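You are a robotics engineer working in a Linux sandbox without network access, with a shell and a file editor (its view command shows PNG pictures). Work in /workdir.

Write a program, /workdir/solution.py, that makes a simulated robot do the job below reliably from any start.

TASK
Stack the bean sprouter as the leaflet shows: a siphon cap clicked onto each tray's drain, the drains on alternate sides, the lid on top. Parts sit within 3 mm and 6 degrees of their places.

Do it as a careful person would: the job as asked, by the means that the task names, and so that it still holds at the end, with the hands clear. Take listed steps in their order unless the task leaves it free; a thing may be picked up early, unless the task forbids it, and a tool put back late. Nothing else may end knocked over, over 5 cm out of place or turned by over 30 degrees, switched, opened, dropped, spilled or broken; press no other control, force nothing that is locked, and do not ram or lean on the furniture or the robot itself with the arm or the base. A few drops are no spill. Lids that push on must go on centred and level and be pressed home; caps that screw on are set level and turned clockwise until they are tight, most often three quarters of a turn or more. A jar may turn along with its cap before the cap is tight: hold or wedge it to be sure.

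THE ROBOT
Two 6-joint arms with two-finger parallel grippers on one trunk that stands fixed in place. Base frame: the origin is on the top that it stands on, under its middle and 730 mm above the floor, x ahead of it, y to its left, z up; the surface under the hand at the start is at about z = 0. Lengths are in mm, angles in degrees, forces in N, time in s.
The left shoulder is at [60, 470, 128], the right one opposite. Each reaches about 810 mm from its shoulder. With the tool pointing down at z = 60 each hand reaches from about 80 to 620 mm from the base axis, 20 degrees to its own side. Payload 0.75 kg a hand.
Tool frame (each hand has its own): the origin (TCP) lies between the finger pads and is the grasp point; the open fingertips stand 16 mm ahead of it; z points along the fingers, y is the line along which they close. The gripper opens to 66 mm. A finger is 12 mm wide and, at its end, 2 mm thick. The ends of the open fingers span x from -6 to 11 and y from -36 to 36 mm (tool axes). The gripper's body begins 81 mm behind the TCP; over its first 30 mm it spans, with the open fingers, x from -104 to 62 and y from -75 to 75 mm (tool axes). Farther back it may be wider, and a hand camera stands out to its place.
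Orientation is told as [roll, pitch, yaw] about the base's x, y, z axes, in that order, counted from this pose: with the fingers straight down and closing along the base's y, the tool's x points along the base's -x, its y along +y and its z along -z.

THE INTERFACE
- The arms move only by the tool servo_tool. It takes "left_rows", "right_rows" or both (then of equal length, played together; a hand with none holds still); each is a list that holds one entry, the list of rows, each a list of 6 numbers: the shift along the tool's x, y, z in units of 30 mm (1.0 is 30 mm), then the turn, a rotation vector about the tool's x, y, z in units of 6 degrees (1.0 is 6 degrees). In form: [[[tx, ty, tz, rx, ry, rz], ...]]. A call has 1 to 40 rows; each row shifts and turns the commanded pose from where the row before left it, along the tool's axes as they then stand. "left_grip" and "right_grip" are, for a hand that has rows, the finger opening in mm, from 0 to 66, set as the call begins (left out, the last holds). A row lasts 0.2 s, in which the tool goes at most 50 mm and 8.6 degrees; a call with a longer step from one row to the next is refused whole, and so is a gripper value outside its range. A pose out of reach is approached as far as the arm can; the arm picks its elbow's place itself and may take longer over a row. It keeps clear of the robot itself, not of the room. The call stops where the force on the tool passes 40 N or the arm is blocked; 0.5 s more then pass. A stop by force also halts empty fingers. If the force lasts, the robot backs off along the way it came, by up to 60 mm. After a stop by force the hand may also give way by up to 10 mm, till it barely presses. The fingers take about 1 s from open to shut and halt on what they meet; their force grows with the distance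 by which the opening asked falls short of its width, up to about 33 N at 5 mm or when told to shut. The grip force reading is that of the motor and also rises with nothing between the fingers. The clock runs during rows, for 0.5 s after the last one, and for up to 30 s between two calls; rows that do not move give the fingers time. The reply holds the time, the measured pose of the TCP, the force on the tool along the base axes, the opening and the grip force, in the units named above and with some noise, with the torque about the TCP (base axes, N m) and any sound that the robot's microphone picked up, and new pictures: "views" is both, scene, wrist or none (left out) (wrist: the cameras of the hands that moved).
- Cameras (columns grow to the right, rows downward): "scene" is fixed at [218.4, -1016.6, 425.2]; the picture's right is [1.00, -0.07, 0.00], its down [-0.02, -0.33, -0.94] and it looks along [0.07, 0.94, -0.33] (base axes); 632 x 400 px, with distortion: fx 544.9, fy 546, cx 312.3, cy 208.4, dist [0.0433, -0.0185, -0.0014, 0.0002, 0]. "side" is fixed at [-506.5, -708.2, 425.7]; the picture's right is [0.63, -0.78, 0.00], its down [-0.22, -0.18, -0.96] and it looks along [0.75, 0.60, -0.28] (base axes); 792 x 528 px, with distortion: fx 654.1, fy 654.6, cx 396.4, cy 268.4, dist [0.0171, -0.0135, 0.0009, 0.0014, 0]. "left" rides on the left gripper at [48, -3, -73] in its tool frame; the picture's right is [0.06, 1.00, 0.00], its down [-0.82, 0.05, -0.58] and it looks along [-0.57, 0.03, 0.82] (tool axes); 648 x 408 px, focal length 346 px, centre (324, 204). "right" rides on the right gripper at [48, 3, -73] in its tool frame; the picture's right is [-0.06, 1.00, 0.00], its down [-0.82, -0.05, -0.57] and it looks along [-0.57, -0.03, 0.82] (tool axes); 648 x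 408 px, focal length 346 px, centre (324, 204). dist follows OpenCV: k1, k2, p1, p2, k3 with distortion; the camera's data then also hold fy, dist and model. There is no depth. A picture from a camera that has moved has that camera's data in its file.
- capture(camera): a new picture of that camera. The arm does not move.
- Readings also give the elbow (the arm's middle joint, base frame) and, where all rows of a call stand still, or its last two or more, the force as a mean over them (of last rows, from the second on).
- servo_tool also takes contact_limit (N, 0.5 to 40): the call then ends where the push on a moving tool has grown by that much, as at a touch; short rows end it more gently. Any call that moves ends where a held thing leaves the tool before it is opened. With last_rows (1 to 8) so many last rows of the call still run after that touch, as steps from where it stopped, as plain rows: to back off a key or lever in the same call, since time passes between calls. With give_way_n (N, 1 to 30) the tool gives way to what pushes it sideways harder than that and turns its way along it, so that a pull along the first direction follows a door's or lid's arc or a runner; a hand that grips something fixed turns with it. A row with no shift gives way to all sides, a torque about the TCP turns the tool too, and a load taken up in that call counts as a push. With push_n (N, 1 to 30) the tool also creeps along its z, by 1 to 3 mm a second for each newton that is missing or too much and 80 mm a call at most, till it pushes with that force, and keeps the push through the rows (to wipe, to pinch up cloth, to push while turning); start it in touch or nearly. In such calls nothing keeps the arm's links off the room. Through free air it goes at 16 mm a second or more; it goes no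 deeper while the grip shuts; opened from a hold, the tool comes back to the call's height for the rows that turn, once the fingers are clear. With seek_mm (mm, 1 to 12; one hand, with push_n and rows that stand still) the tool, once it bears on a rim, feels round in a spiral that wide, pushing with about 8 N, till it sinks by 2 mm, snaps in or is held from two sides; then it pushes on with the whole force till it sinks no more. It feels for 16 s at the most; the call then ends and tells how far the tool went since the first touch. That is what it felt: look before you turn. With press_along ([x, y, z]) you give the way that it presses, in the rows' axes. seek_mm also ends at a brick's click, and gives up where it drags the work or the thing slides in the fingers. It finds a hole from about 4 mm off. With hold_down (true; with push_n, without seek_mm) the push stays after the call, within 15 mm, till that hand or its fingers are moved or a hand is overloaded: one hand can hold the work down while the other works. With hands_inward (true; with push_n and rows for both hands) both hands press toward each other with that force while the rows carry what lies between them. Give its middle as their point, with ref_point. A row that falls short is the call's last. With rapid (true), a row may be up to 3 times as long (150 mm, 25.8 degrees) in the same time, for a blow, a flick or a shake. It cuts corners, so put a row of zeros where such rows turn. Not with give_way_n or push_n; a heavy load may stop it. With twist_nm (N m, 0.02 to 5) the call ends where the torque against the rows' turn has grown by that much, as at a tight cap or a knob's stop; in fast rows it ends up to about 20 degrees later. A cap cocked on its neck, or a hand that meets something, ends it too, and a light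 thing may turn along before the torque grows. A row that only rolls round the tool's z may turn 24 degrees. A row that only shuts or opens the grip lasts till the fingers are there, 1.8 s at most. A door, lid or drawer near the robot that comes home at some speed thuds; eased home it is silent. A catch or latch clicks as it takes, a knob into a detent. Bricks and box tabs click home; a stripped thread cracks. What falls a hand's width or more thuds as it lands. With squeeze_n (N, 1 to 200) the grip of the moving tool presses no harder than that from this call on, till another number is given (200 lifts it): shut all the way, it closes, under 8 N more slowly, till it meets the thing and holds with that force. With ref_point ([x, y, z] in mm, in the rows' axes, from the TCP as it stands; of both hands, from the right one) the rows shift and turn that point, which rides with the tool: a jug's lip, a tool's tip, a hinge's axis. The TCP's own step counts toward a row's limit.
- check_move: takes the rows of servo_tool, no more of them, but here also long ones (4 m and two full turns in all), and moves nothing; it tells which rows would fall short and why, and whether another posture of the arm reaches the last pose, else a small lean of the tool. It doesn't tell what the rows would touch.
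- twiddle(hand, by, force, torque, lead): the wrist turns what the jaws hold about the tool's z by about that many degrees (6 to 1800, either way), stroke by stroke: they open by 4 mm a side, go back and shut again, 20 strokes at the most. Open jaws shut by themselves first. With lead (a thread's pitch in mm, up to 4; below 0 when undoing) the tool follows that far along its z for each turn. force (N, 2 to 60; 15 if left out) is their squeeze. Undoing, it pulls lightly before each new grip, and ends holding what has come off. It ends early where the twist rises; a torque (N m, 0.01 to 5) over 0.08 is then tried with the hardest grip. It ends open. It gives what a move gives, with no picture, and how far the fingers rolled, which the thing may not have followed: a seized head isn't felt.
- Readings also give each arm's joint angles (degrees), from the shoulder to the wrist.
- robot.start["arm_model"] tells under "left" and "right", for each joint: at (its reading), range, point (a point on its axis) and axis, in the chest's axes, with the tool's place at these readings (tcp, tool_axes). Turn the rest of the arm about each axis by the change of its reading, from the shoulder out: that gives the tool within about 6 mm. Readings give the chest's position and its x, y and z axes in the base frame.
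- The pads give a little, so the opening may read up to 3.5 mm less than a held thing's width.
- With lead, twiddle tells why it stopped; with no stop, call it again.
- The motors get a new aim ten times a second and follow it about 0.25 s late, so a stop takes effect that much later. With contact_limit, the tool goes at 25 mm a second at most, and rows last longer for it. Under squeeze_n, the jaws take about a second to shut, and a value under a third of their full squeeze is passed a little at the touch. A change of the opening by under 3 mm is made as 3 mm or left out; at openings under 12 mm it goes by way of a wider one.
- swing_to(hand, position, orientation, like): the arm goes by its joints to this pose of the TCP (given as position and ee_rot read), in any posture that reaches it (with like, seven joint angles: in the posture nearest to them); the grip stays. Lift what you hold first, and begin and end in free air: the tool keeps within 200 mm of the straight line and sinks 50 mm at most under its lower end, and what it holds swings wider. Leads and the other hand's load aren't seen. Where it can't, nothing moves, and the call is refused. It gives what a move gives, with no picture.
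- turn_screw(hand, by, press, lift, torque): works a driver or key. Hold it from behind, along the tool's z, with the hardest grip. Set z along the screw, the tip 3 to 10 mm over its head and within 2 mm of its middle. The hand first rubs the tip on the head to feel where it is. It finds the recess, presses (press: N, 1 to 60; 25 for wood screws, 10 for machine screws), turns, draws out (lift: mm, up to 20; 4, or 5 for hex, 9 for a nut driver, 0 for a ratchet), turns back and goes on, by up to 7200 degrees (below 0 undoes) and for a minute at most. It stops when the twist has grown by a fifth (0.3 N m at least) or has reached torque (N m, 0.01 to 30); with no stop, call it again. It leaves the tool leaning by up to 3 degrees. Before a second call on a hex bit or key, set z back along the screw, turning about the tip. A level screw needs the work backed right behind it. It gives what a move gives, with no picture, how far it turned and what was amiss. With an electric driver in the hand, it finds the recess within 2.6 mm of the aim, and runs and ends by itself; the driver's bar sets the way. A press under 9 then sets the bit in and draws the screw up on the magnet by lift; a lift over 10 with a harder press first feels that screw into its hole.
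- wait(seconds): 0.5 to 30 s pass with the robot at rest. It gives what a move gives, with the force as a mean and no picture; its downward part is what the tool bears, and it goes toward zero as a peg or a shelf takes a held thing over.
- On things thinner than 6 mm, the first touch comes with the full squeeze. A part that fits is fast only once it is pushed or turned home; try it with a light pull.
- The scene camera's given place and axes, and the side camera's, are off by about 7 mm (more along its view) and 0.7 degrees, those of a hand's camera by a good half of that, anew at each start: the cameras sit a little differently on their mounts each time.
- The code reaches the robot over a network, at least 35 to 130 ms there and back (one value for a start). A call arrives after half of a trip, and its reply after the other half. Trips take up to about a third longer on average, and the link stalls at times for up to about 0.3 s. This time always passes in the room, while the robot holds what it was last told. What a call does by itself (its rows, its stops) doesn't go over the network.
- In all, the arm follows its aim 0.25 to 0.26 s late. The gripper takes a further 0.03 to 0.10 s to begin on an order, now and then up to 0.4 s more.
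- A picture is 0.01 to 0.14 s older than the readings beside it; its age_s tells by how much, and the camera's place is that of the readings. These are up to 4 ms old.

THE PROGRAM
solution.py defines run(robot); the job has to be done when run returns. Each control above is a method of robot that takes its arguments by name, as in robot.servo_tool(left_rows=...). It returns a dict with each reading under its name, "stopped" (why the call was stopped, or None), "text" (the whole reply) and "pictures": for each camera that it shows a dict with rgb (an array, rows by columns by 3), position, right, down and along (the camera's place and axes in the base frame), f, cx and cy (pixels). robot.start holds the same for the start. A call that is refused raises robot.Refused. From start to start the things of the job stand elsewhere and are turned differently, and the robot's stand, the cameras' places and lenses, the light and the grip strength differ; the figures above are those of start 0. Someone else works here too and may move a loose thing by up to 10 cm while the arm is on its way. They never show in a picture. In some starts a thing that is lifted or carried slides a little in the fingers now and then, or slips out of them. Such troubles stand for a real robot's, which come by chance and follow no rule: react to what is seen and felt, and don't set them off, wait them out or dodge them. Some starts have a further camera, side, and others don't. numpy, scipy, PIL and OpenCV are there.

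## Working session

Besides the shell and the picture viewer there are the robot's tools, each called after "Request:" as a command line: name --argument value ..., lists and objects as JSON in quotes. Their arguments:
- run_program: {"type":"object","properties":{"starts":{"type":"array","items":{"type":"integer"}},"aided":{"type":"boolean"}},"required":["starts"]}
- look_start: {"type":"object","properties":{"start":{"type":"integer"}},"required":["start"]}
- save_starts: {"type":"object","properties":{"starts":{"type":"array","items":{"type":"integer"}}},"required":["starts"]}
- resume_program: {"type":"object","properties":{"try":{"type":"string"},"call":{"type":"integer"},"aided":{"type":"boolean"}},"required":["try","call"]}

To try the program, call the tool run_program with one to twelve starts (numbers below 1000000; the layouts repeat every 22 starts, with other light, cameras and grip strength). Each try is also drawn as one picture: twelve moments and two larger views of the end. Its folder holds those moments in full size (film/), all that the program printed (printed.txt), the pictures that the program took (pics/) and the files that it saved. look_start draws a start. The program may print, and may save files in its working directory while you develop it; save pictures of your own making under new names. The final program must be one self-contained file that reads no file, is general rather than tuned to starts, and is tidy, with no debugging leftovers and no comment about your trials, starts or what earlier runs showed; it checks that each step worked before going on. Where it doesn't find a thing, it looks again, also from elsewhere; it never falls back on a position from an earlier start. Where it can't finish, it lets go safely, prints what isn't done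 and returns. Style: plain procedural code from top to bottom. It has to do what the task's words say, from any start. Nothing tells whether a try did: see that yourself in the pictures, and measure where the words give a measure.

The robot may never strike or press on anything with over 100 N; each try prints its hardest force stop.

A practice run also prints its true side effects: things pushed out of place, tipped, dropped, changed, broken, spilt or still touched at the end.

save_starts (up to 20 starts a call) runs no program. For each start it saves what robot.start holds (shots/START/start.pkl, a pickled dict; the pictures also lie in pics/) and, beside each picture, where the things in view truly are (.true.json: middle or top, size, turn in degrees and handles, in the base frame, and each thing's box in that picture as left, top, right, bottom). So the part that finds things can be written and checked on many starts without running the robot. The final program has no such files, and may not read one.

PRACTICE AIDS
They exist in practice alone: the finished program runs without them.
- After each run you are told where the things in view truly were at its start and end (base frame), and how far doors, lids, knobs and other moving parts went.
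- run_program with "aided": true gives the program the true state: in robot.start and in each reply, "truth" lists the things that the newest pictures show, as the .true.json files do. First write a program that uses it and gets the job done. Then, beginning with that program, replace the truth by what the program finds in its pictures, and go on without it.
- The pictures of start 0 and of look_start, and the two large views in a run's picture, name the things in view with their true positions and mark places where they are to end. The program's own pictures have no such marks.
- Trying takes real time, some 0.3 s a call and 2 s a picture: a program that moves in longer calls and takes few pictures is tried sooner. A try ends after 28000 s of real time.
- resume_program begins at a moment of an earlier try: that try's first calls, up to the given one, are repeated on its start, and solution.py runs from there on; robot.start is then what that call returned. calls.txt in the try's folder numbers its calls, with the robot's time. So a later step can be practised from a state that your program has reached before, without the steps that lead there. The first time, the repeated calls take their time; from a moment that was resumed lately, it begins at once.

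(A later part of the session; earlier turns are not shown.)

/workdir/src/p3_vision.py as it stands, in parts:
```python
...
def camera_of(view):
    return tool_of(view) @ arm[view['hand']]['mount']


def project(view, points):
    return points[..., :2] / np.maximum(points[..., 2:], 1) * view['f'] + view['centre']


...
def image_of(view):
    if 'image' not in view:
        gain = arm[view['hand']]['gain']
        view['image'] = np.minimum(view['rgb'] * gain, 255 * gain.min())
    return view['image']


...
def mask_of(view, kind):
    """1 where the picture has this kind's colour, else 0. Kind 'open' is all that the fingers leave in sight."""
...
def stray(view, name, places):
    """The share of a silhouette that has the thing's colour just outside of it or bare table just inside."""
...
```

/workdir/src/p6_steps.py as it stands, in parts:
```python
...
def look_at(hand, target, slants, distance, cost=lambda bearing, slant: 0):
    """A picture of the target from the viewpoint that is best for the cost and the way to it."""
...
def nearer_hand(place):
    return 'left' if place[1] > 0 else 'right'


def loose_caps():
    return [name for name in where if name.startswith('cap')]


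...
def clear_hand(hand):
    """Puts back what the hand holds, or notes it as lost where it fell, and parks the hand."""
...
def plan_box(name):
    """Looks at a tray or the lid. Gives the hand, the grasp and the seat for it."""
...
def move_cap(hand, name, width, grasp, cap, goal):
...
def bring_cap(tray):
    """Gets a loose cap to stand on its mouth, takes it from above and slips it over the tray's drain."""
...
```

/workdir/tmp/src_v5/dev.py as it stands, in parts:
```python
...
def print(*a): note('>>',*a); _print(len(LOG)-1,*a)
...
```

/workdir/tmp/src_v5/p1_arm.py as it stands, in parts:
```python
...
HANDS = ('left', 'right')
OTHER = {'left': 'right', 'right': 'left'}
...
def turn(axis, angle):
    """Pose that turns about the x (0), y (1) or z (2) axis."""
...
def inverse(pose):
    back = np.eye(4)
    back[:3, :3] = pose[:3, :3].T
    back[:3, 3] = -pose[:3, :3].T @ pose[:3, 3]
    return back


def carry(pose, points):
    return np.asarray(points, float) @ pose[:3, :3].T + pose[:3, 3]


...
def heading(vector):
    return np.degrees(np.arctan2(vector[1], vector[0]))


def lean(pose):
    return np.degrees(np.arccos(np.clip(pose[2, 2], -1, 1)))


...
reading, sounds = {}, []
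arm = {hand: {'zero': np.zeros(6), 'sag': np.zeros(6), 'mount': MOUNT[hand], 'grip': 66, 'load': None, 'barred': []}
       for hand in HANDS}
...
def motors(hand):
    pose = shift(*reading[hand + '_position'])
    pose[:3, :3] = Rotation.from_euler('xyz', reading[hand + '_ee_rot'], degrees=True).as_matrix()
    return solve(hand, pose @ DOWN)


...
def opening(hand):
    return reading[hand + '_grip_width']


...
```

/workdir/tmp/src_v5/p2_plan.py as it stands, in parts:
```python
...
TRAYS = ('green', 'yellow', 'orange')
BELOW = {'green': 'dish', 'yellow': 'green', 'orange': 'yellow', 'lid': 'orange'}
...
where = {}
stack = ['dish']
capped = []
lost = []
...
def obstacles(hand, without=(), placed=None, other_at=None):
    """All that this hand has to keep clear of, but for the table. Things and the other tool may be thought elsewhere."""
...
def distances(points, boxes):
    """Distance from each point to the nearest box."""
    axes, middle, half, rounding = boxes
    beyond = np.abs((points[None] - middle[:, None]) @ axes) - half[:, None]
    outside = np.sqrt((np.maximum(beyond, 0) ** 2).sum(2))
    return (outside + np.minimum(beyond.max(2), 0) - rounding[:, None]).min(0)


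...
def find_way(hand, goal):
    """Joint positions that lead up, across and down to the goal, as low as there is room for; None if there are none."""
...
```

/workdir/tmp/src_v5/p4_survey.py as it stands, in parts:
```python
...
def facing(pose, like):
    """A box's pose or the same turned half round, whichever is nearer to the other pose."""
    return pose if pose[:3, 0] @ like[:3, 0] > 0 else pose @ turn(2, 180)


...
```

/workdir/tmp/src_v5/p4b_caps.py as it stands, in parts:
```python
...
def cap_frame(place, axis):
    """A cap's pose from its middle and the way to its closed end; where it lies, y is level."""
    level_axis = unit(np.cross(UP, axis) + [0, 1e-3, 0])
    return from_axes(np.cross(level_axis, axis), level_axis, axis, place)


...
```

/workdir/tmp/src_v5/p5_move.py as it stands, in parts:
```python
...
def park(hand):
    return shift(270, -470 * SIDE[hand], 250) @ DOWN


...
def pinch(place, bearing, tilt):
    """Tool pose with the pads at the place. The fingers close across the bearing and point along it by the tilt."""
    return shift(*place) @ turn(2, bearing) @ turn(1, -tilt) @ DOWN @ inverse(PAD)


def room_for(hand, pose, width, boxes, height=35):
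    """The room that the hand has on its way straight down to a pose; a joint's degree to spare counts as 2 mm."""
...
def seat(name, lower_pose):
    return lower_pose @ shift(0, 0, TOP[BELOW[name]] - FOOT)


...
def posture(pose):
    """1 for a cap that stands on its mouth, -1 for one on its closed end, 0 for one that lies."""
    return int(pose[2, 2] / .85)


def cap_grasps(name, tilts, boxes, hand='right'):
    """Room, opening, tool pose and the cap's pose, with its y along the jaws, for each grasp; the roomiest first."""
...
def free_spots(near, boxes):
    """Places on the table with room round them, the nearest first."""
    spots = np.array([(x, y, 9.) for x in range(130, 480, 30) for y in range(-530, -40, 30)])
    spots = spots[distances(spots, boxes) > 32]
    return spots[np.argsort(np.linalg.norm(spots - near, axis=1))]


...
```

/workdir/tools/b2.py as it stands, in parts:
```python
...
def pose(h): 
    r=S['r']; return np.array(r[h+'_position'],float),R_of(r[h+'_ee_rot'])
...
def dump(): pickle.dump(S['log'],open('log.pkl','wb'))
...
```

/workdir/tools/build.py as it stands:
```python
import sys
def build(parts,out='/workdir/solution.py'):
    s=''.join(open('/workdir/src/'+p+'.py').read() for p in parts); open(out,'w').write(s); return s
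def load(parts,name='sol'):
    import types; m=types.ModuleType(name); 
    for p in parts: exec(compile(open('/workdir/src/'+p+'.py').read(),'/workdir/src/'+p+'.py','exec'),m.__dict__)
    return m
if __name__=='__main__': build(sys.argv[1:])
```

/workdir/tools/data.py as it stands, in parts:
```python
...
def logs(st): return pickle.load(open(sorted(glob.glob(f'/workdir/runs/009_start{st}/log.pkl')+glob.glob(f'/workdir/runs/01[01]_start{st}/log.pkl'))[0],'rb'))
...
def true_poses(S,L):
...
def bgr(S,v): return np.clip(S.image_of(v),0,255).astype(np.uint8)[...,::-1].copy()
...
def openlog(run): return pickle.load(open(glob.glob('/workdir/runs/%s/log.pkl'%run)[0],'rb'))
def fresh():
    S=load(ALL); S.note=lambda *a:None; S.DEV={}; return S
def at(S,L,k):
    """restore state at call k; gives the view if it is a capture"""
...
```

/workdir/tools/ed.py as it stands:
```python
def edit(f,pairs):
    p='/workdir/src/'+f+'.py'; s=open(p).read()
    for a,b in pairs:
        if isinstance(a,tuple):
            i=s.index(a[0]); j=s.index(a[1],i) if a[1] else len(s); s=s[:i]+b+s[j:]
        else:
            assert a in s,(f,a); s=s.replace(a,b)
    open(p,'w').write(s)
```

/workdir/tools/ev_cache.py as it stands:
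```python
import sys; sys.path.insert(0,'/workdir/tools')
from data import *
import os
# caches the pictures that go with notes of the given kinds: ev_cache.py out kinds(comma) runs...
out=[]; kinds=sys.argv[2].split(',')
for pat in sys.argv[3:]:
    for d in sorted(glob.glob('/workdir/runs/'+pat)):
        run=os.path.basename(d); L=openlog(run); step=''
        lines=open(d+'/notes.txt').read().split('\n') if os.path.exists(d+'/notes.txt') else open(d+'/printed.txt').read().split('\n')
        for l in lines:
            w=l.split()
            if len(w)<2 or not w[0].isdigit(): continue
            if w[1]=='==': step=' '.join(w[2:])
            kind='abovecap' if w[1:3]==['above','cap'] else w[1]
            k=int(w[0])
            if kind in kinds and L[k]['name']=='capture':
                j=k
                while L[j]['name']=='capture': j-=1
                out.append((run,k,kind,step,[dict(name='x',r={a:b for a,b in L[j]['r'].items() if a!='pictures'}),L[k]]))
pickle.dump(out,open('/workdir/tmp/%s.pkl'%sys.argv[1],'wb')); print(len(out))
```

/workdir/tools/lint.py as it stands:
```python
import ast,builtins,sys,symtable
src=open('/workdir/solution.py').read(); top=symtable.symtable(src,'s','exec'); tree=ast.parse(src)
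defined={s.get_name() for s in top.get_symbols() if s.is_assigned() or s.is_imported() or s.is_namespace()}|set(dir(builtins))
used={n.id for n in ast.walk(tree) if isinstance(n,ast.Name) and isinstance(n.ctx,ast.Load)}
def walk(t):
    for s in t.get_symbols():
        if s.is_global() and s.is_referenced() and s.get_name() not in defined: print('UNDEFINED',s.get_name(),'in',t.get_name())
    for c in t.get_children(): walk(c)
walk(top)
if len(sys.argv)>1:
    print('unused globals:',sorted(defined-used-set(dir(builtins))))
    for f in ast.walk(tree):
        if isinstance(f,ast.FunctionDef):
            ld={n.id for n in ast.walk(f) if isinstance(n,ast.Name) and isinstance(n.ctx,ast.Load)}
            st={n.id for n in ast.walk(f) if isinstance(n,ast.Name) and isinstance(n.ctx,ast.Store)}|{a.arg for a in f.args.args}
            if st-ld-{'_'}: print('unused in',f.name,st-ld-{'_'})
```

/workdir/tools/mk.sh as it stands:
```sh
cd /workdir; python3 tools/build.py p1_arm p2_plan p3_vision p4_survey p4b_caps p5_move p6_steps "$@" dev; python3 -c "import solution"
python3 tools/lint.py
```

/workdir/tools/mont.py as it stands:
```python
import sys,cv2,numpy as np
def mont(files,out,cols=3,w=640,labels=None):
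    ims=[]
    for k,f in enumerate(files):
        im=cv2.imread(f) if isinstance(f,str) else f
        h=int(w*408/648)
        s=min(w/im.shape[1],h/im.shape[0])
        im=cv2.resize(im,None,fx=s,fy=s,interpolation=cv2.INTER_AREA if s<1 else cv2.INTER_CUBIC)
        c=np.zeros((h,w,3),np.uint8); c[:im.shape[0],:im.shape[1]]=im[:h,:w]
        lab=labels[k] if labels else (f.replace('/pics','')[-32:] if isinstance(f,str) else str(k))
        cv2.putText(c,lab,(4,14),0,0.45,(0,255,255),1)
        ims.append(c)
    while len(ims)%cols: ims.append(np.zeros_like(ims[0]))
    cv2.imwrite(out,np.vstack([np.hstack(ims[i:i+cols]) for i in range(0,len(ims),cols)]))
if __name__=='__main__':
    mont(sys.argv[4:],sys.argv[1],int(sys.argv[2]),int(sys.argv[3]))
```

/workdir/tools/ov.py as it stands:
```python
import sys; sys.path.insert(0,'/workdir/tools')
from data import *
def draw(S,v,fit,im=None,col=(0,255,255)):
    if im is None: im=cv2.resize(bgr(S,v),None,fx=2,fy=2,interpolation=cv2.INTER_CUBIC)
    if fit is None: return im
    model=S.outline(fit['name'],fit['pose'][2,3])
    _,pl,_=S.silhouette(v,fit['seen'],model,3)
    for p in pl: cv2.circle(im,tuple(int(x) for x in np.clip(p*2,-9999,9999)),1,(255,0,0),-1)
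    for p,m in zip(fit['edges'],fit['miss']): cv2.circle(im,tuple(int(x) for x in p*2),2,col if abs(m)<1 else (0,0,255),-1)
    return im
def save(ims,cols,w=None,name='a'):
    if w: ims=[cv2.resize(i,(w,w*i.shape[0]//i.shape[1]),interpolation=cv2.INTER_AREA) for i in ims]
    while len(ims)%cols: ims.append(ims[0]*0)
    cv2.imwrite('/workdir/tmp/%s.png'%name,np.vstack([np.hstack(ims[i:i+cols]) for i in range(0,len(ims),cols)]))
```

View /workdir/runs/027_start13/film.png

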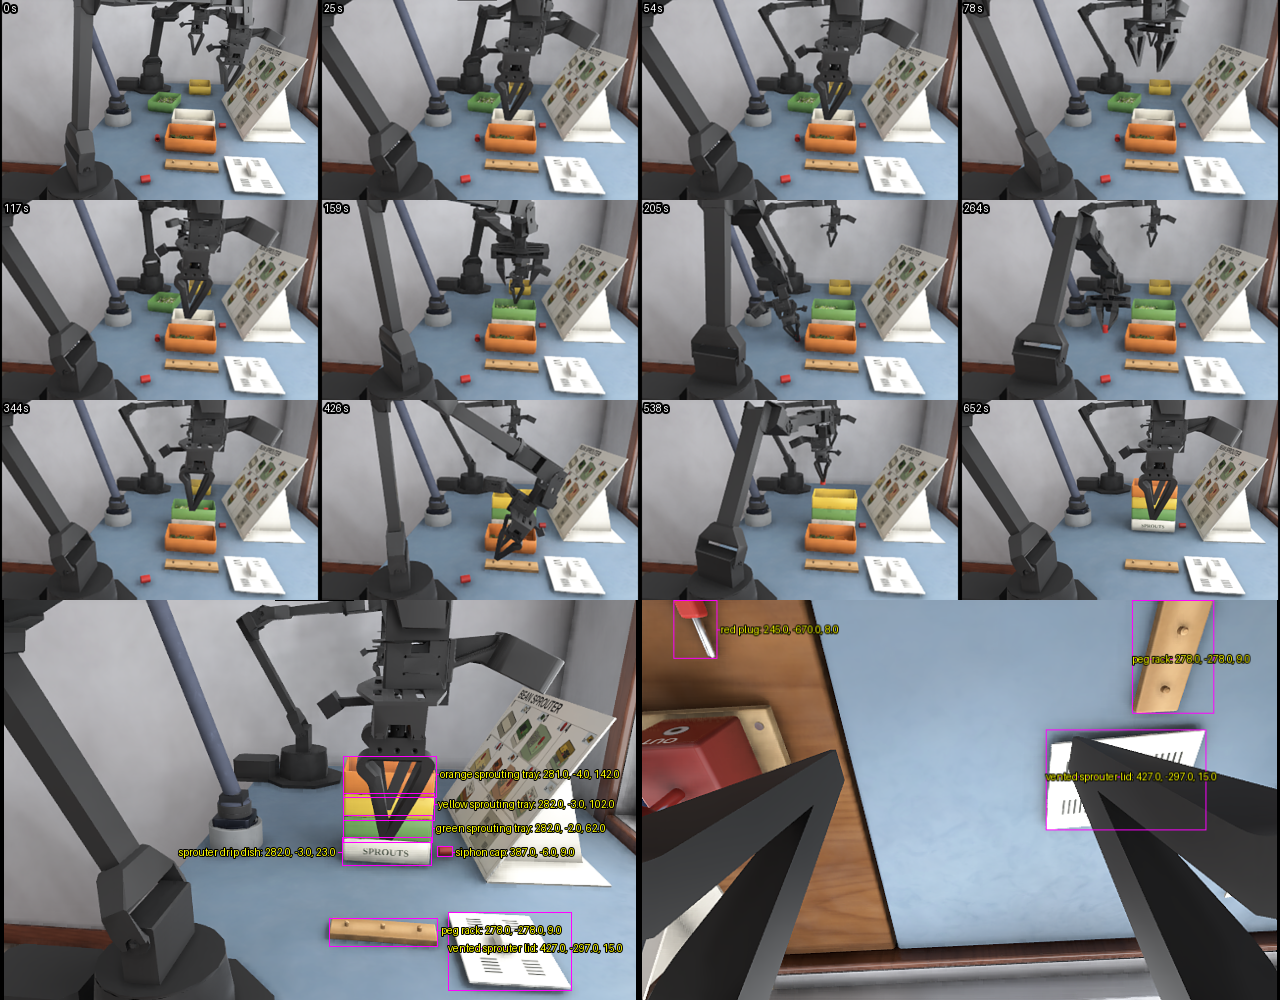

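```bash
cd /workdir && export OMP_NUM_THREADS=1 && cat > tmp/t7.py <<'EOF'
import sys; sys.path.insert(0,'/workdir/tools')
from data import *
S=fresh(); out={}
for st in range(22):
    L=logs(st); P=true_poses(S,L); out[st]=P
    print(st,{n:(tuple(p[:2,3].round().astype(int).tolist()),int(S.heading(p[:3,0]))) if not n.startswith('cap') else (p['centre'],p['tilt']) for n,p in P.items() if n in('dish','orange','leaflet') or n.startswith('cap')})
pickle.dump(out,open('/workdir/tmp/layouts.pkl','wb'))
EOF
python3 tmp/t7.py | sed 's/\.0//g'
```

```text
0 {'dish': ((234, 12), -96), 'orange': ((323, -176), 4), 'cap0': ([161, -363, 9], 90), 'cap1': ([156, -197, 9], 90), 'cap2': ([143, -295, 9], 90), 'leaflet': ((525, -16), -92)}
1 {'dish': ((221, 3), 165), 'orange': ((153, -151), 179), 'cap0': ([299, -280, 14], 122), 'cap1': ([367, -52, 9], 90), 'cap2': ([167, -356, 9], 90), 'leaflet': ((539, -33), -101)}
2 {'dish': ((245, -49), -138), 'orange': ((298, -230), 178), 'cap0': ([202, -416, 9], 90), 'cap1': ([190, -315, 9], 90), 'cap2': ([237, -374, 9], 90), 'leaflet': ((540, -81), -86)}
3 {'dish': ((296, 5), -71), 'orange': ((239, -182), 1), 'cap0': ([186, -297, 9], 90), 'cap1': ([382, -168, 9], 90), 'cap2': ([190, -375, 9], 90), 'leaflet': ((543, -4), -94)}
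4 {'dish': ((250, 29), -26), 'orange': ((231, -148), 88), 'cap0': ([332, -126, 9], 90), 'cap1': ([148, -150, 9], 90), 'cap2': ([135, -87, 9], 90), 'leaflet': ((533, 106), -79)}
5 {'dish': ((230, -21), -95), 'orange': ((175, -225), 174), 'cap0': ([400, -344, 9], 88), 'cap1': ([247, -526, 9], 90), 'cap2': ([178, -336, 9], 90), 'leaflet': ((534, -26), -108)}
6 {'dish': ((200, -8), -12), 'orange': ((224, -182), 0), 'cap0': ([331, -43, 9], 90), 'cap1': ([137, -306, 9], 90), 'cap2': ([382, -243, 9], 90), 'leaflet': ((536, -6), -84)}
7 {'dish': ((293, -3), -92), 'orange': ((281, -165), 1), 'cap0': ([141, -92, 9], 90), 'cap1': ([164, -7, 9], 90), 'cap2': ([366, -309, 9], 90), 'leaflet': ((506, 38), -81)}
8 {'dish': ((294, -15), -91), 'orange': ((270, -168), 1), 'cap0': ([172, -44, 9], 90), 'cap1': ([413, -317, 9], 90), 'cap2': ([142, -243, 9], 90), 'leaflet': ((543, 54), -104)}
9 {'dish': ((267, -23), 7), 'orange': ((259, -180), -1), 'cap0': ([179, -373, 9], 90), 'cap1': ([384, -218, 9], 90), 'cap2': ([400, -281, 9], 90), 'leaflet': ((547, -21), -97)}
10 {'dish': ((206, 13), -119), 'orange': ((244, -170), 90), 'cap0': ([345, -234, 9], 90), 'cap1': ([353, -125, 9], 90), 'cap2': ([165, -346, 9], 90), 'leaflet': ((502, -27), -92)}
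11 {'dish': ((194, 38), 70), 'orange': ((314, -144), 1), 'cap0': ([162, -163, 9], 90), 'cap1': ([334, -44, 9], 90), 'cap2': ([275, -269, 9], 88), 'leaflet': ((541, -55), -100)}
12 {'dish': ((187, -32), -79), 'orange': ((288, -220), -12), 'cap0': ([173, -152, 9], 90), 'cap1': ([176, -264, 9], 90), 'cap2': ([136, -208, 9], 90), 'leaflet': ((526, 38), -82)}
13 {'dish': ((283, -2), -1), 'orange': ((274, -152), -1), 'cap0': ([168, -134, 9], 90), 'cap1': ([167, -357, 9], 90), 'cap2': ([387, -6, 9], 90), 'leaflet': ((525, 107), -87)}
14 {'dish': ((135, 14), -99), 'orange': ((302, -149), -5), 'cap0': ([387, -317, 9], 90), 'cap1': ([137, -264, 9], 90), 'cap2': ([416, -264, 9], 90), 'leaflet': ((500, -20), -90)}
15 {'dish': ((258, 10), -90), 'orange': ((266, -169), 173), 'cap0': ([170, -306, 19], 90), 'cap1': ([151, 14, 9], 90), 'cap2': ([378, -155, 9], 90), 'leaflet': ((537, -12), -98)}
16 {'dish': ((213, 13), -175), 'orange': ((291, -153), 17), 'cap0': ([174, -279, 9], 90), 'cap1': ([338, 50, 9], 90), 'cap2': ([387, -239, 9], 88), 'leaflet': ((546, 42), -74)}
17 {'dish': ((265, 11), -110), 'orange': ((291, -157), 2), 'cap0': ([244, -247, 9], 88), 'cap1': ([162, -271, 9], 90), 'cap2': ([412, -223, 9], 90), 'leaflet': ((539, 36), -87)}
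18 {'dish': ((271, 28), 3), 'orange': ((305, -146), -175), 'cap0': ([89, -258, 9], 88), 'cap1': ([211, -327, 9], 88), 'cap2': ([149, -77, 9], 90), 'leaflet': ((553, 12), -92)}
19 {'dish': ((287, 12), 172), 'orange': ((228, -142), -5), 'cap0': ([364, -83, 9], 90), 'cap1': ([417, -254, 9], 90), 'cap2': ([252, -209, 9], 90), 'leaflet': ((519, 57), -88)}
20 {'dish': ((180, -5), 176), 'orange': ((278, -145), -6), 'cap0': ([424, -228, 9], 90), 'cap1': ([398, -309, 9], 90), 'cap2': ([316, -316, 9], 90), 'leaflet': ((529, 91), -74)}
21 {'dish': ((172, 25), -121), 'orange': ((256, -153), 170), 'cap0': ([424, -268, 9], 90), 'cap1': ([158, -296, 9], 90), 'cap2': ([131, -219, 9], 90), 'leaflet': ((551, 12), -94)}
```

```bash
cd /workdir && export OMP_NUM_THREADS=1 && cat > tools/harness.py <<'EOF'
import sys; sys.path.insert(0,'/workdir/tools')
from data import *
LAY=pickle.load(open('/workdir/tmp/layouts.pkl','rb'))
def put(S,h,pose):
    S.reading[h+'_position']=pose[:3,3]; S.reading[h+'_ee_rot']=S.Rotation.from_matrix((pose@S.inverse(S.DOWN))[:3,:3]).as_euler('xyz',degrees=True); S.reading[h+'_grip_width']=66.
def setup(S,st,n=0,caps=False,rng=None):
    """layout st with n trays stacked"""
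    P=LAY[st]; S.where.clear(); S.stack[:]=['dish']; S.capped[:]=[]; S.lost[:]=[]
    for h in S.HANDS: put(S,h,S.park(h)); S.arm[h].update(load=None,grip=66)
    for k,p in P.items():
        if k.startswith('cap'):
            if caps: S.where[k]=S.cap_frame(np.array(p['centre']),S.turn(2,rng.uniform(0,360))[:3,0])
        else: S.where[k]=p.copy()
    S.where['leaflet']=S.facing(S.where['leaflet'],S.turn(2,-90))
    for t in S.TRAYS[:n]:
        S.where[t]=S.seat(t,S.where[S.BELOW[t]])@S.turn(2,180); S.stack.append(t)
EOF
cat > tmp/t8.py <<'EOF'
import sys; sys.path.insert(0,'/workdir/tools')
from harness import *
S=fresh(); rng=np.random.default_rng(0)
for st in map(int,sys.argv[2:]):
    setup(S,st,int(sys.argv[1])); t=time.time(); print(st,S.where['dish'][:2,3],S.heading(S.where['dish'][:3,0]))
    B=S.obstacles('right',other_at=S.park('left'))
    for x in range(460,60,-20):
        row=''
        for y in range(160,-260,-20):
            p=np.array([x,y,9.])
            if S.distances(p[None],B)[0]<13 or (np.abs(S.carry(S.inverse(S.where['dish']),p)[:2])<[75,55]).all(): row+='# '; continue
            S.where['cap0']=S.cap_frame(p,S.turn(2,rng.uniform(0,360))[:3,0]); ok='X'
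            for h in ('right','left'):
                b=S.obstacles(h,['cap0'],other_at=S.park(S.OTHER[h]))
                if S.cap_grasps('cap0',(0,15,-15,30,-30,45,-45),b,h): ok='.' if h=='right' else 'l'; break
            row+=ok+' '
        print('%4d'%x,row)
    print(time.time()-t)
EOF
(python3 tmp/t8.py 3 13 7 > tmp/o1.txt &  python3 tmp/t8.py 3 0 14 > tmp/o2.txt; wait); paste tmp/o1.txt tmp/o2.txt
```

```text
13 [283.  -2.] -1.0	0 [234.  12.] -96.00000000000001
 460 # # # # # # # # # # # # # # X . . . . # # 	 460 # # # # # # # # # # # # # # # # # # # # . 
 440 # # # # # # # # # # # # # # # . . . . # # 	 440 # # # # # # # # # # # # # # # # # # # # . 
 420 # # # # # # # # X X . X . . . . . . . # # 	 420 l l X # # # # # # # # # # # # # # # # # . 
 400 l l l l l l l X X X X . . . . . . . . # # 	 400 l . l . l . . . . . . . . . . . . . . . . 
 380 l l l l l l X X X X . . . . . . . . . # # 	 380 . . . l . . . . . . . . . . . . . . . . . 
 360 l l l l l # # # # # # # . . . . . . . # # 	 360 l l . . l . . . . . . . . . . . . . . . . 
 340 . l l l l # # # # # # # . . . . . . . . . 	 340 l l l l l l . . . . . . . . . . . . . . . 
 320 . l l l l # # # # # # # . . . . . . . . . 	 320 l l l . l l . l . . . . . . . . . . . . . 
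 300 l l l l l # # # # # # # . . . . . . . . . 	 300 l l l l # # # # # . . . . . . . . . . . . 
 280 l l . l l # # # # # # # . . . . . . . . . 	 280 l l l X # # # # # # # # # . . . . . . . . 
 260 . l l l l # # # # # # # . . . . . . . . . 	 260 l l l X # # # # # # # # X . . . . . . . . 
 240 . l l l l # # # # # # # . . . . . . . . . 	 240 l l l l # # # # # # # # . . . . . . . . . 
 220 l . l l l # # # # # # # . . . . . . . . . 	 220 l l l # # # # # # # # # . . . . . . . . . 
 200 . . . . . # # # # # # # . . . . . . . . . 	 200 l l l # # # # # # # # # . . . . . . . . . 
 180 . . l . . . l . . . . . . . . . . . . . . 	 180 . l . # # # # # # # # # . . . . . . . . . 
 160 . . . . . . . . . . . . . . . . . . . . . 	 160 l l l . l l X X X X l # . . . . . . . . . 
 140 . . . . . . . . . . . . . . . . . . . . . 	 140 . . . . . . . . . X X . . . . . . . . . . 
 120 . . . . . . . . . . . . . . . . . . . . . 	 120 . . . . . . . . . . . . . . . . . . . . . 
 100 . . . . . . . . . . . . . . . . . . . . . 	 100 . . . . . . . . . . . . . . . . . . . . . 
  80 . . . . . . . . . . . . . . . . . . . . . 	  80 . . . . . . . . . . . . . . . . . . . . . 
195.5310800075531	201.9829225540161
7 [293.  -3.] -92.0	14 [135.  14.] -99.0
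 460 # # # # # # # # # # # # # # # # # # . . . 	 460 # # # # # # # # # # # # # # # # # # # # # 
 440 # # # # # # # # # # # # # # # # # # . . . 	 440 # # # # # # # # # # # # # # # # # # # # # 
 420 # # # # # # # # # # # # # # . . . . . . . 	 420 # # # # # # # # # # # # # # # # # # # # # 
 400 # # # # # # # # X X X . . . . . . . . . . 	 400 # # # # # # # # # # # # # # # # # # # # # 
 380 # # X l l X X X X X X . . . . . . . . . . 	 380 l l . . . . . . . . . . . . . . . . . . . 
 360 l l l l X # # # # # X . . . . . . . . . . 	 360 . . . . . . . . . . . . . . . . . . . . . 
 340 l l l l # # # # # # # # # . . . . . . . . 	 340 l . . . . . . . . . . . . . . . . . . . . 
 320 l l l l # # # # # # # # # . . . . . . . . 	 320 . . . . . . . . . . . . . . . . . . . . . 
 300 l l l l # # # # # # # # # . . . . . . . . 	 300 . . . . . . . . . . . . . . . . . . . . . 
 280 l l l l # # # # # # # # # . . . . . . . . 	 280 . . . . . . . . . . . . . . . . . . . . . 
 260 l l l l # # # # # # # # # . . . . . . . . 	 260 l . . l . . . . . . . . . . . . . . . . . 
 240 . l l l # # # # # # # # # . . . . . . . . 	 240 l . . . . . . . . . . . . . . . . . . . . 
 220 l . l . . . . . . . . . . . . . . . . . . 	 220 l l l l . l . . . . . . . . . . . . . . . 
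 200 . . . . . . . . . . . . . . . . . . . . . 	 200 l . l l # # # # # . . . . . . . . . . . . 
 180 . . . . . . . . . . . . . . . . . . . . . 	 180 l l l l # # # # # # # # # . . . . . . . . 
 160 . . . . . . . . . . . . . . . . . . . . . 	 160 l l l X # # # # # # # # X . . . . . . . . 
 140 . . . . . . . . . . . . . . . . . . . . . 	 140 l l l # # # # # # # # # . . . . . . . . . 
 120 . . . . . . . . . . . . . . . . . . . . . 	 120 l l l # # # # # # # # # X . . . . . . . . 
 100 . . . . . . . . . . . . . . . . . . . . . 	 100 l l l # # # # # # # # # . . . . . . . . . 
  80 . . . . . . . . . . . . . . . . . . . . . 	  80 . l l # # # # # # # # # . . . . . . . . . 
178.79071497917175	152.4461784362793
```

```bash
cd /workdir && export OMP_NUM_THREADS=1 && cat > tmp/e1.py <<'EOF'
import sys; sys.path.insert(0,'/workdir/tools')
from ed import edit
edit('p2_plan',[
("""    if name == 'leaflet':
""","""    if name == 'tower':
        return [((-75, -55, 0), (75, 55, 165), 6)]
    if name == 'leaflet':
"""),
("for _ in range(60)]","for _ in range(99)]")])
edit('p5_move',[
('''def plan_standing(name, boxes):
    """Opening, grasp, cap pose and goal of a move that stands a lying cap on its mouth; None if there is none."""
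''','''def plan_standing(name, boxes, later):
    """Opening, grasp, cap pose and goal of a move that stands a lying cap on its mouth; None if there is none.

    The goal is clear of the later obstacles too.
    """
'''),
("""        for x, y, _ in free_spots(cap[:3, 3], boxes):
            if max(room_for('right', pinch((x, y, 17), bearing, 0), 44, boxes) for""","""        for x, y, _ in free_spots(cap[:3, 3], later):
            if max(room_for('right', pinch((x, y, 17), bearing, 0), 44, later) for"""),
('''def plan_laying(hand, name, boxes, for_right):
    """The same for a move that lays a cap so that the right hand, with its own obstacles, can stand it up."""
    tilts = (45, -45) if posture(where[name]) else (0, 15, -15, 30, -30)
''','''def plan_laying(hand, name, boxes, later):
    """The same for a move that lays a cap where the right hand can stand it up later."""
    tilts = (45, -45) if posture(where[name]) else range(-60, 61, 15)
'''),
("""        for spot in free_spots(cap[:3, 3], boxes):
""","""        for spot in free_spots(cap[:3, 3], later):
"""),
("44, for_right)","44, later)"),
("def cap_grasps(name, tilts, boxes, hand='right'):","def cap_grasps(name, tilts, boxes, hand='right'):"),
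("- abs(tilt) / 30, width","- (tilt / 30) ** 2, width"),
])
edit('p6_steps',[
(('def next_move(name):','def bring_cap(tray):'),'''def next_move(name, placed=None):
    """Hand and plan of the move that brings a cap nearer to standing free on its mouth; None if there is none."""
    later = obstacles('right', [name], {'tower': where['dish']}, park('left'))
    for hand in ('right', 'left'):
        boxes = obstacles(hand, [name], placed, park(OTHER[hand]))
        plan = hand == 'right' and plan_standing(name, boxes, later) or plan_laying(hand, name, boxes, later)
        if plan:
            return hand, plan
    return None


def free_caps():
    """Moves the caps that the grown stack would wall in."""
    for name in loose_caps():
        if not next_move(name, {'tower': where['dish']}) and next_move(name):
            inspect_cap(name)
            move = next_move(name)
            if move:
                clear_hand(OTHER[move[0]])
                move_cap(move[0], name, *move[1])
            for hand in HANDS:
                clear_hand(hand)


'''),
("""def inspect_cap(hand, name):
    \"\"\"Looks at a cap's end from close by, to be sure of its place and of where its mouth is.\"\"\"
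    pose = where[name]
    view = look_at(hand, pose[:3, 3], (25, 40, 52), 200,""","""def inspect_cap(name):
    \"\"\"Looks at a cap's end from close by, to be sure of its place and of where its mouth is.\"\"\"
    pose = where[name]
    view = look_at(nearer_hand(pose[:3, 3] - [0, 60, 0]), pose[:3, 3], (25, 40, 52), 200,"""),
("    inspect_cap(nearer_hand(where[name][:3, 3] - [0, 60, 0]), name)\n","    inspect_cap(name)\n"),
("""    hand, grasp, goal = plan_box(name)
""","""    free_caps()
    hand, grasp, goal = plan_box(name)
"""),
("key=lambda hand: arm[hand]['load'] is not None):","key=lambda hand: (not find_way(hand, park(hand)), bool(arm[hand]['load']))):"),
])
EOF
python3 tmp/e1.py; sh tools/mk.sh; cat > tmp/t9.py <<'EOF'
import sys; sys.path.insert(0,'/workdir/tools')
from harness import *
S=fresh()
for st in range(int(sys.argv[1]),22,2):
  for seed in range(3):
    rng=np.random.default_rng(seed); setup(S,st,0,True,rng); t=time.time(); row=[]
    for c in S.loose_caps():
        a=S.next_move(c,{'tower':S.where['dish']}); b=a or S.next_move(c)
        if not a: row.append((c,S.where[c][:2,3].round().tolist(),b and (b[0],'%.0f'%S.lean(b[1][1]@S.DOWN),b[1][0],b[1][3][:3,3].round().tolist())))
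    if row or time.time()-t>6: print(st,seed,row,'%.1fs'%(time.time()-t),flush=True)
EOF
(python3 tmp/t9.py 0 > tmp/o1.txt &  python3 tmp/t9.py 1 > tmp/o2.txt; wait); cat tmp/o1.txt tmp/o2.txt
```

```text
4 2 [] 6.2s
12 1 [('cap0', [173.0, -152.0], ('right', '30', 32, [310.0, -50.0, 9.0]))] 5.7s
12 2 [] 6.7s
16 0 [] 12.3s
16 1 [('cap1', [338.0, 50.0], ('right', '15', 44, [160.0, -140.0, 9.0]))] 70.3s
16 2 [] 12.7s
13 0 [('cap2', [387.0, -6.0], ('right', '0', 32, [400.0, -140.0, 9.0]))] 2.5s
13 1 [('cap2', [387.0, -6.0], ('right', '15', 31, [430.0, -170.0, 9.0]))] 3.8s
13 2 [('cap2', [387.0, -6.0], ('right', '30', 26, [400.0, -140.0, 9.0]))] 3.7s
15 0 [('cap1', [151.0, 14.0], ('right', '15', 44, [160.0, -50.0, 9.0]))] 4.8s
15 2 [('cap1', [151.0, 14.0], ('right', '15', 44, [160.0, -50.0, 9.0]))] 5.1s
19 0 [('cap0', [364.0, -83.0], ('right', '0', 49, [370.0, -170.0, 9.0]))] 4.7s
```

```bash
cd /workdir && export OMP_NUM_THREADS=1 && cat > tmp/t3.py <<'EOF'
import sys; sys.path.insert(0,'/workdir/tools')
from ov import *
S=fresh(); ims=[]; ms=[]
for run,ks in (('027_start15',(431,433,435,438,441,452,462,486,494)),('027_start12',(361,363,366,369))):
  L=openlog(run)
  for k in ks:
    v=at(S,L,k); m=S.mask_of(v,'cap')*S.mask_of(v,'open'); n,_,st,mid=cv2.connectedComponentsWithStats(m.astype(np.uint8))
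    T=[t for t in L[k]['r']['truth'] if 'siphon' in t['name']]; c=max(T,key=lambda t:t['centre'][2])['centre']
    p=S.project(v,S.carry(S.inverse(S.camera_of(v)),c))
    crop=lambda im: cv2.resize(cv2.getRectSubPix(im,(100,100),tuple(float(x) for x in p)),None,fx=2.6,fy=2.6,interpolation=cv2.INTER_CUBIC)
    a=crop(bgr(S,v)); cv2.putText(a,str(k),(2,14),0,.5,(255,255,255),1)
    hue=cv2.cvtColor(cv2.GaussianBlur(S.image_of(v),(0,0),.8)/255,cv2.COLOR_RGB2HSV)[...,0]; hue=(hue+180)%360-180
    b=cv2.applyColorMap(crop(np.clip((hue+10)*255/40,0,255).astype(np.uint8)),cv2.COLORMAP_JET)
    cs,_=cv2.findContours((crop((m*255).astype(np.uint8))>127).astype(np.uint8),cv2.RETR_LIST,1); cv2.drawContours(a,cs,-1,(255,255,0),1)
    ims.append(np.vstack([a,b]))
save(ims,7)
EOF
python3 tmp/t3.py
```

```text
(no output)
```

View /workdir/tmp/a.png

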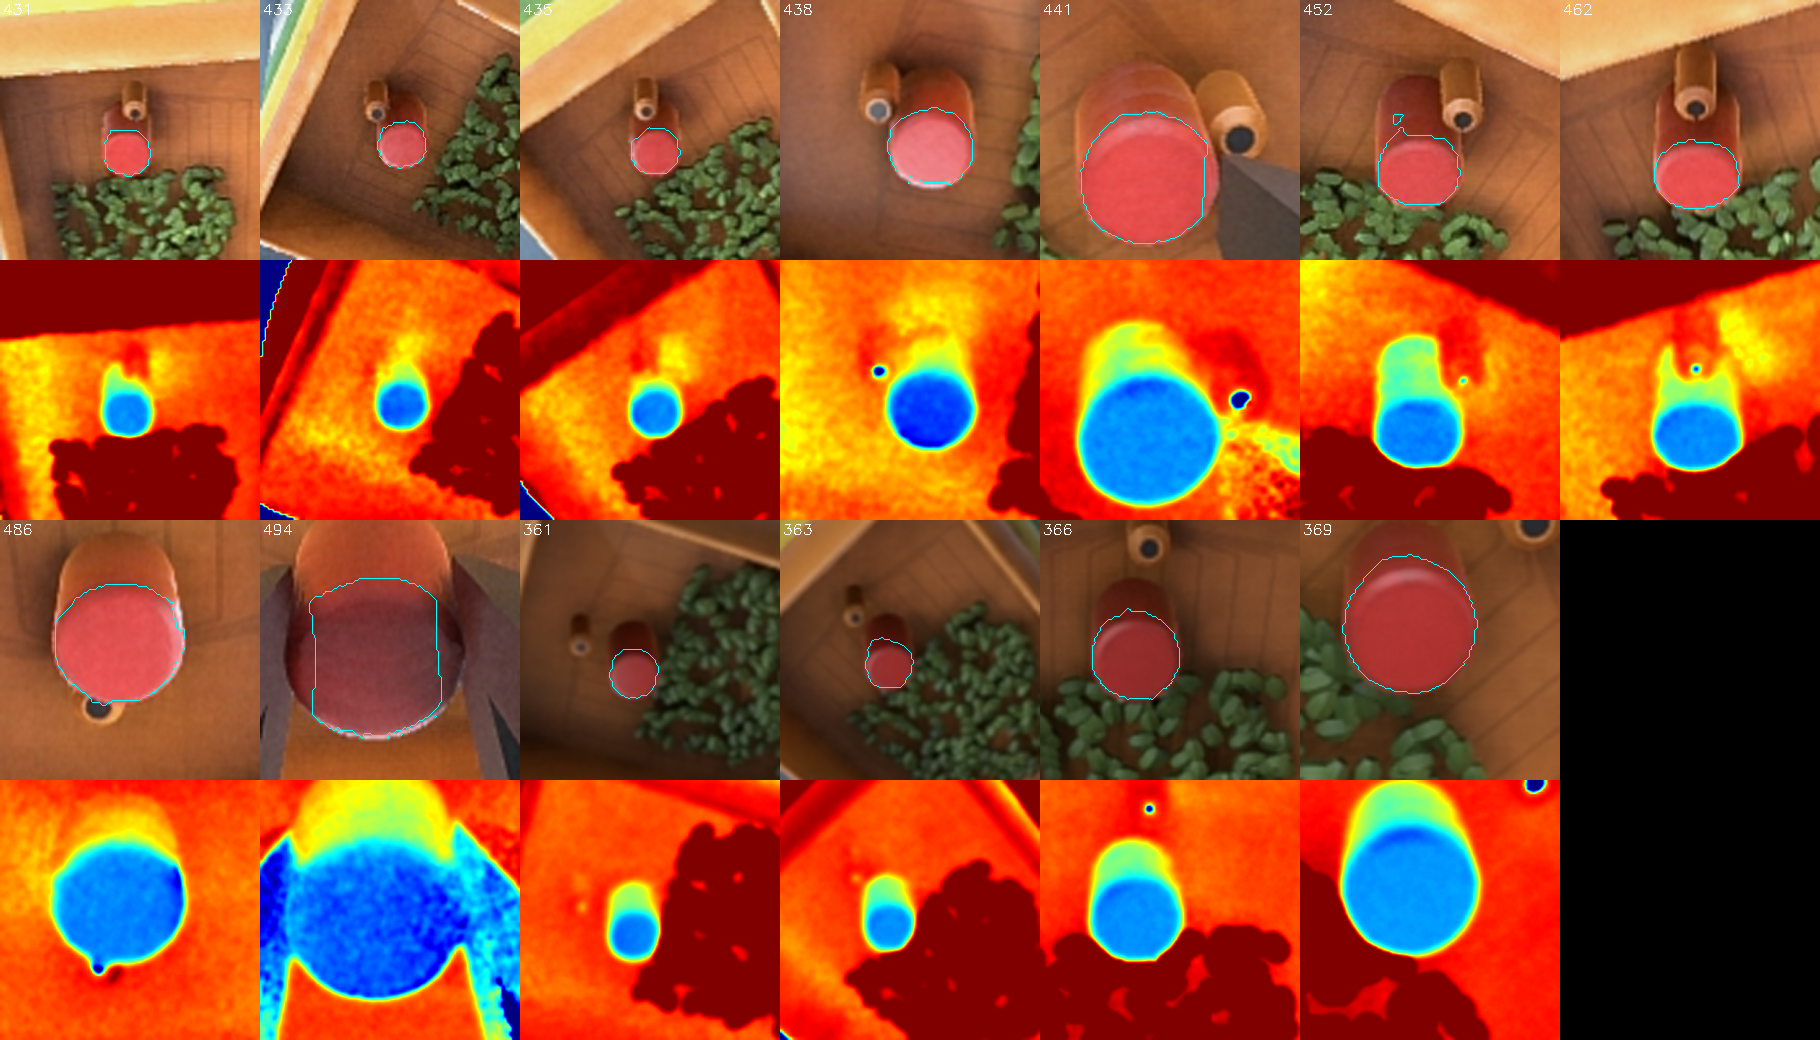

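```bash
cd /workdir && sh tools/mk.sh
```

```text
(no output)
```

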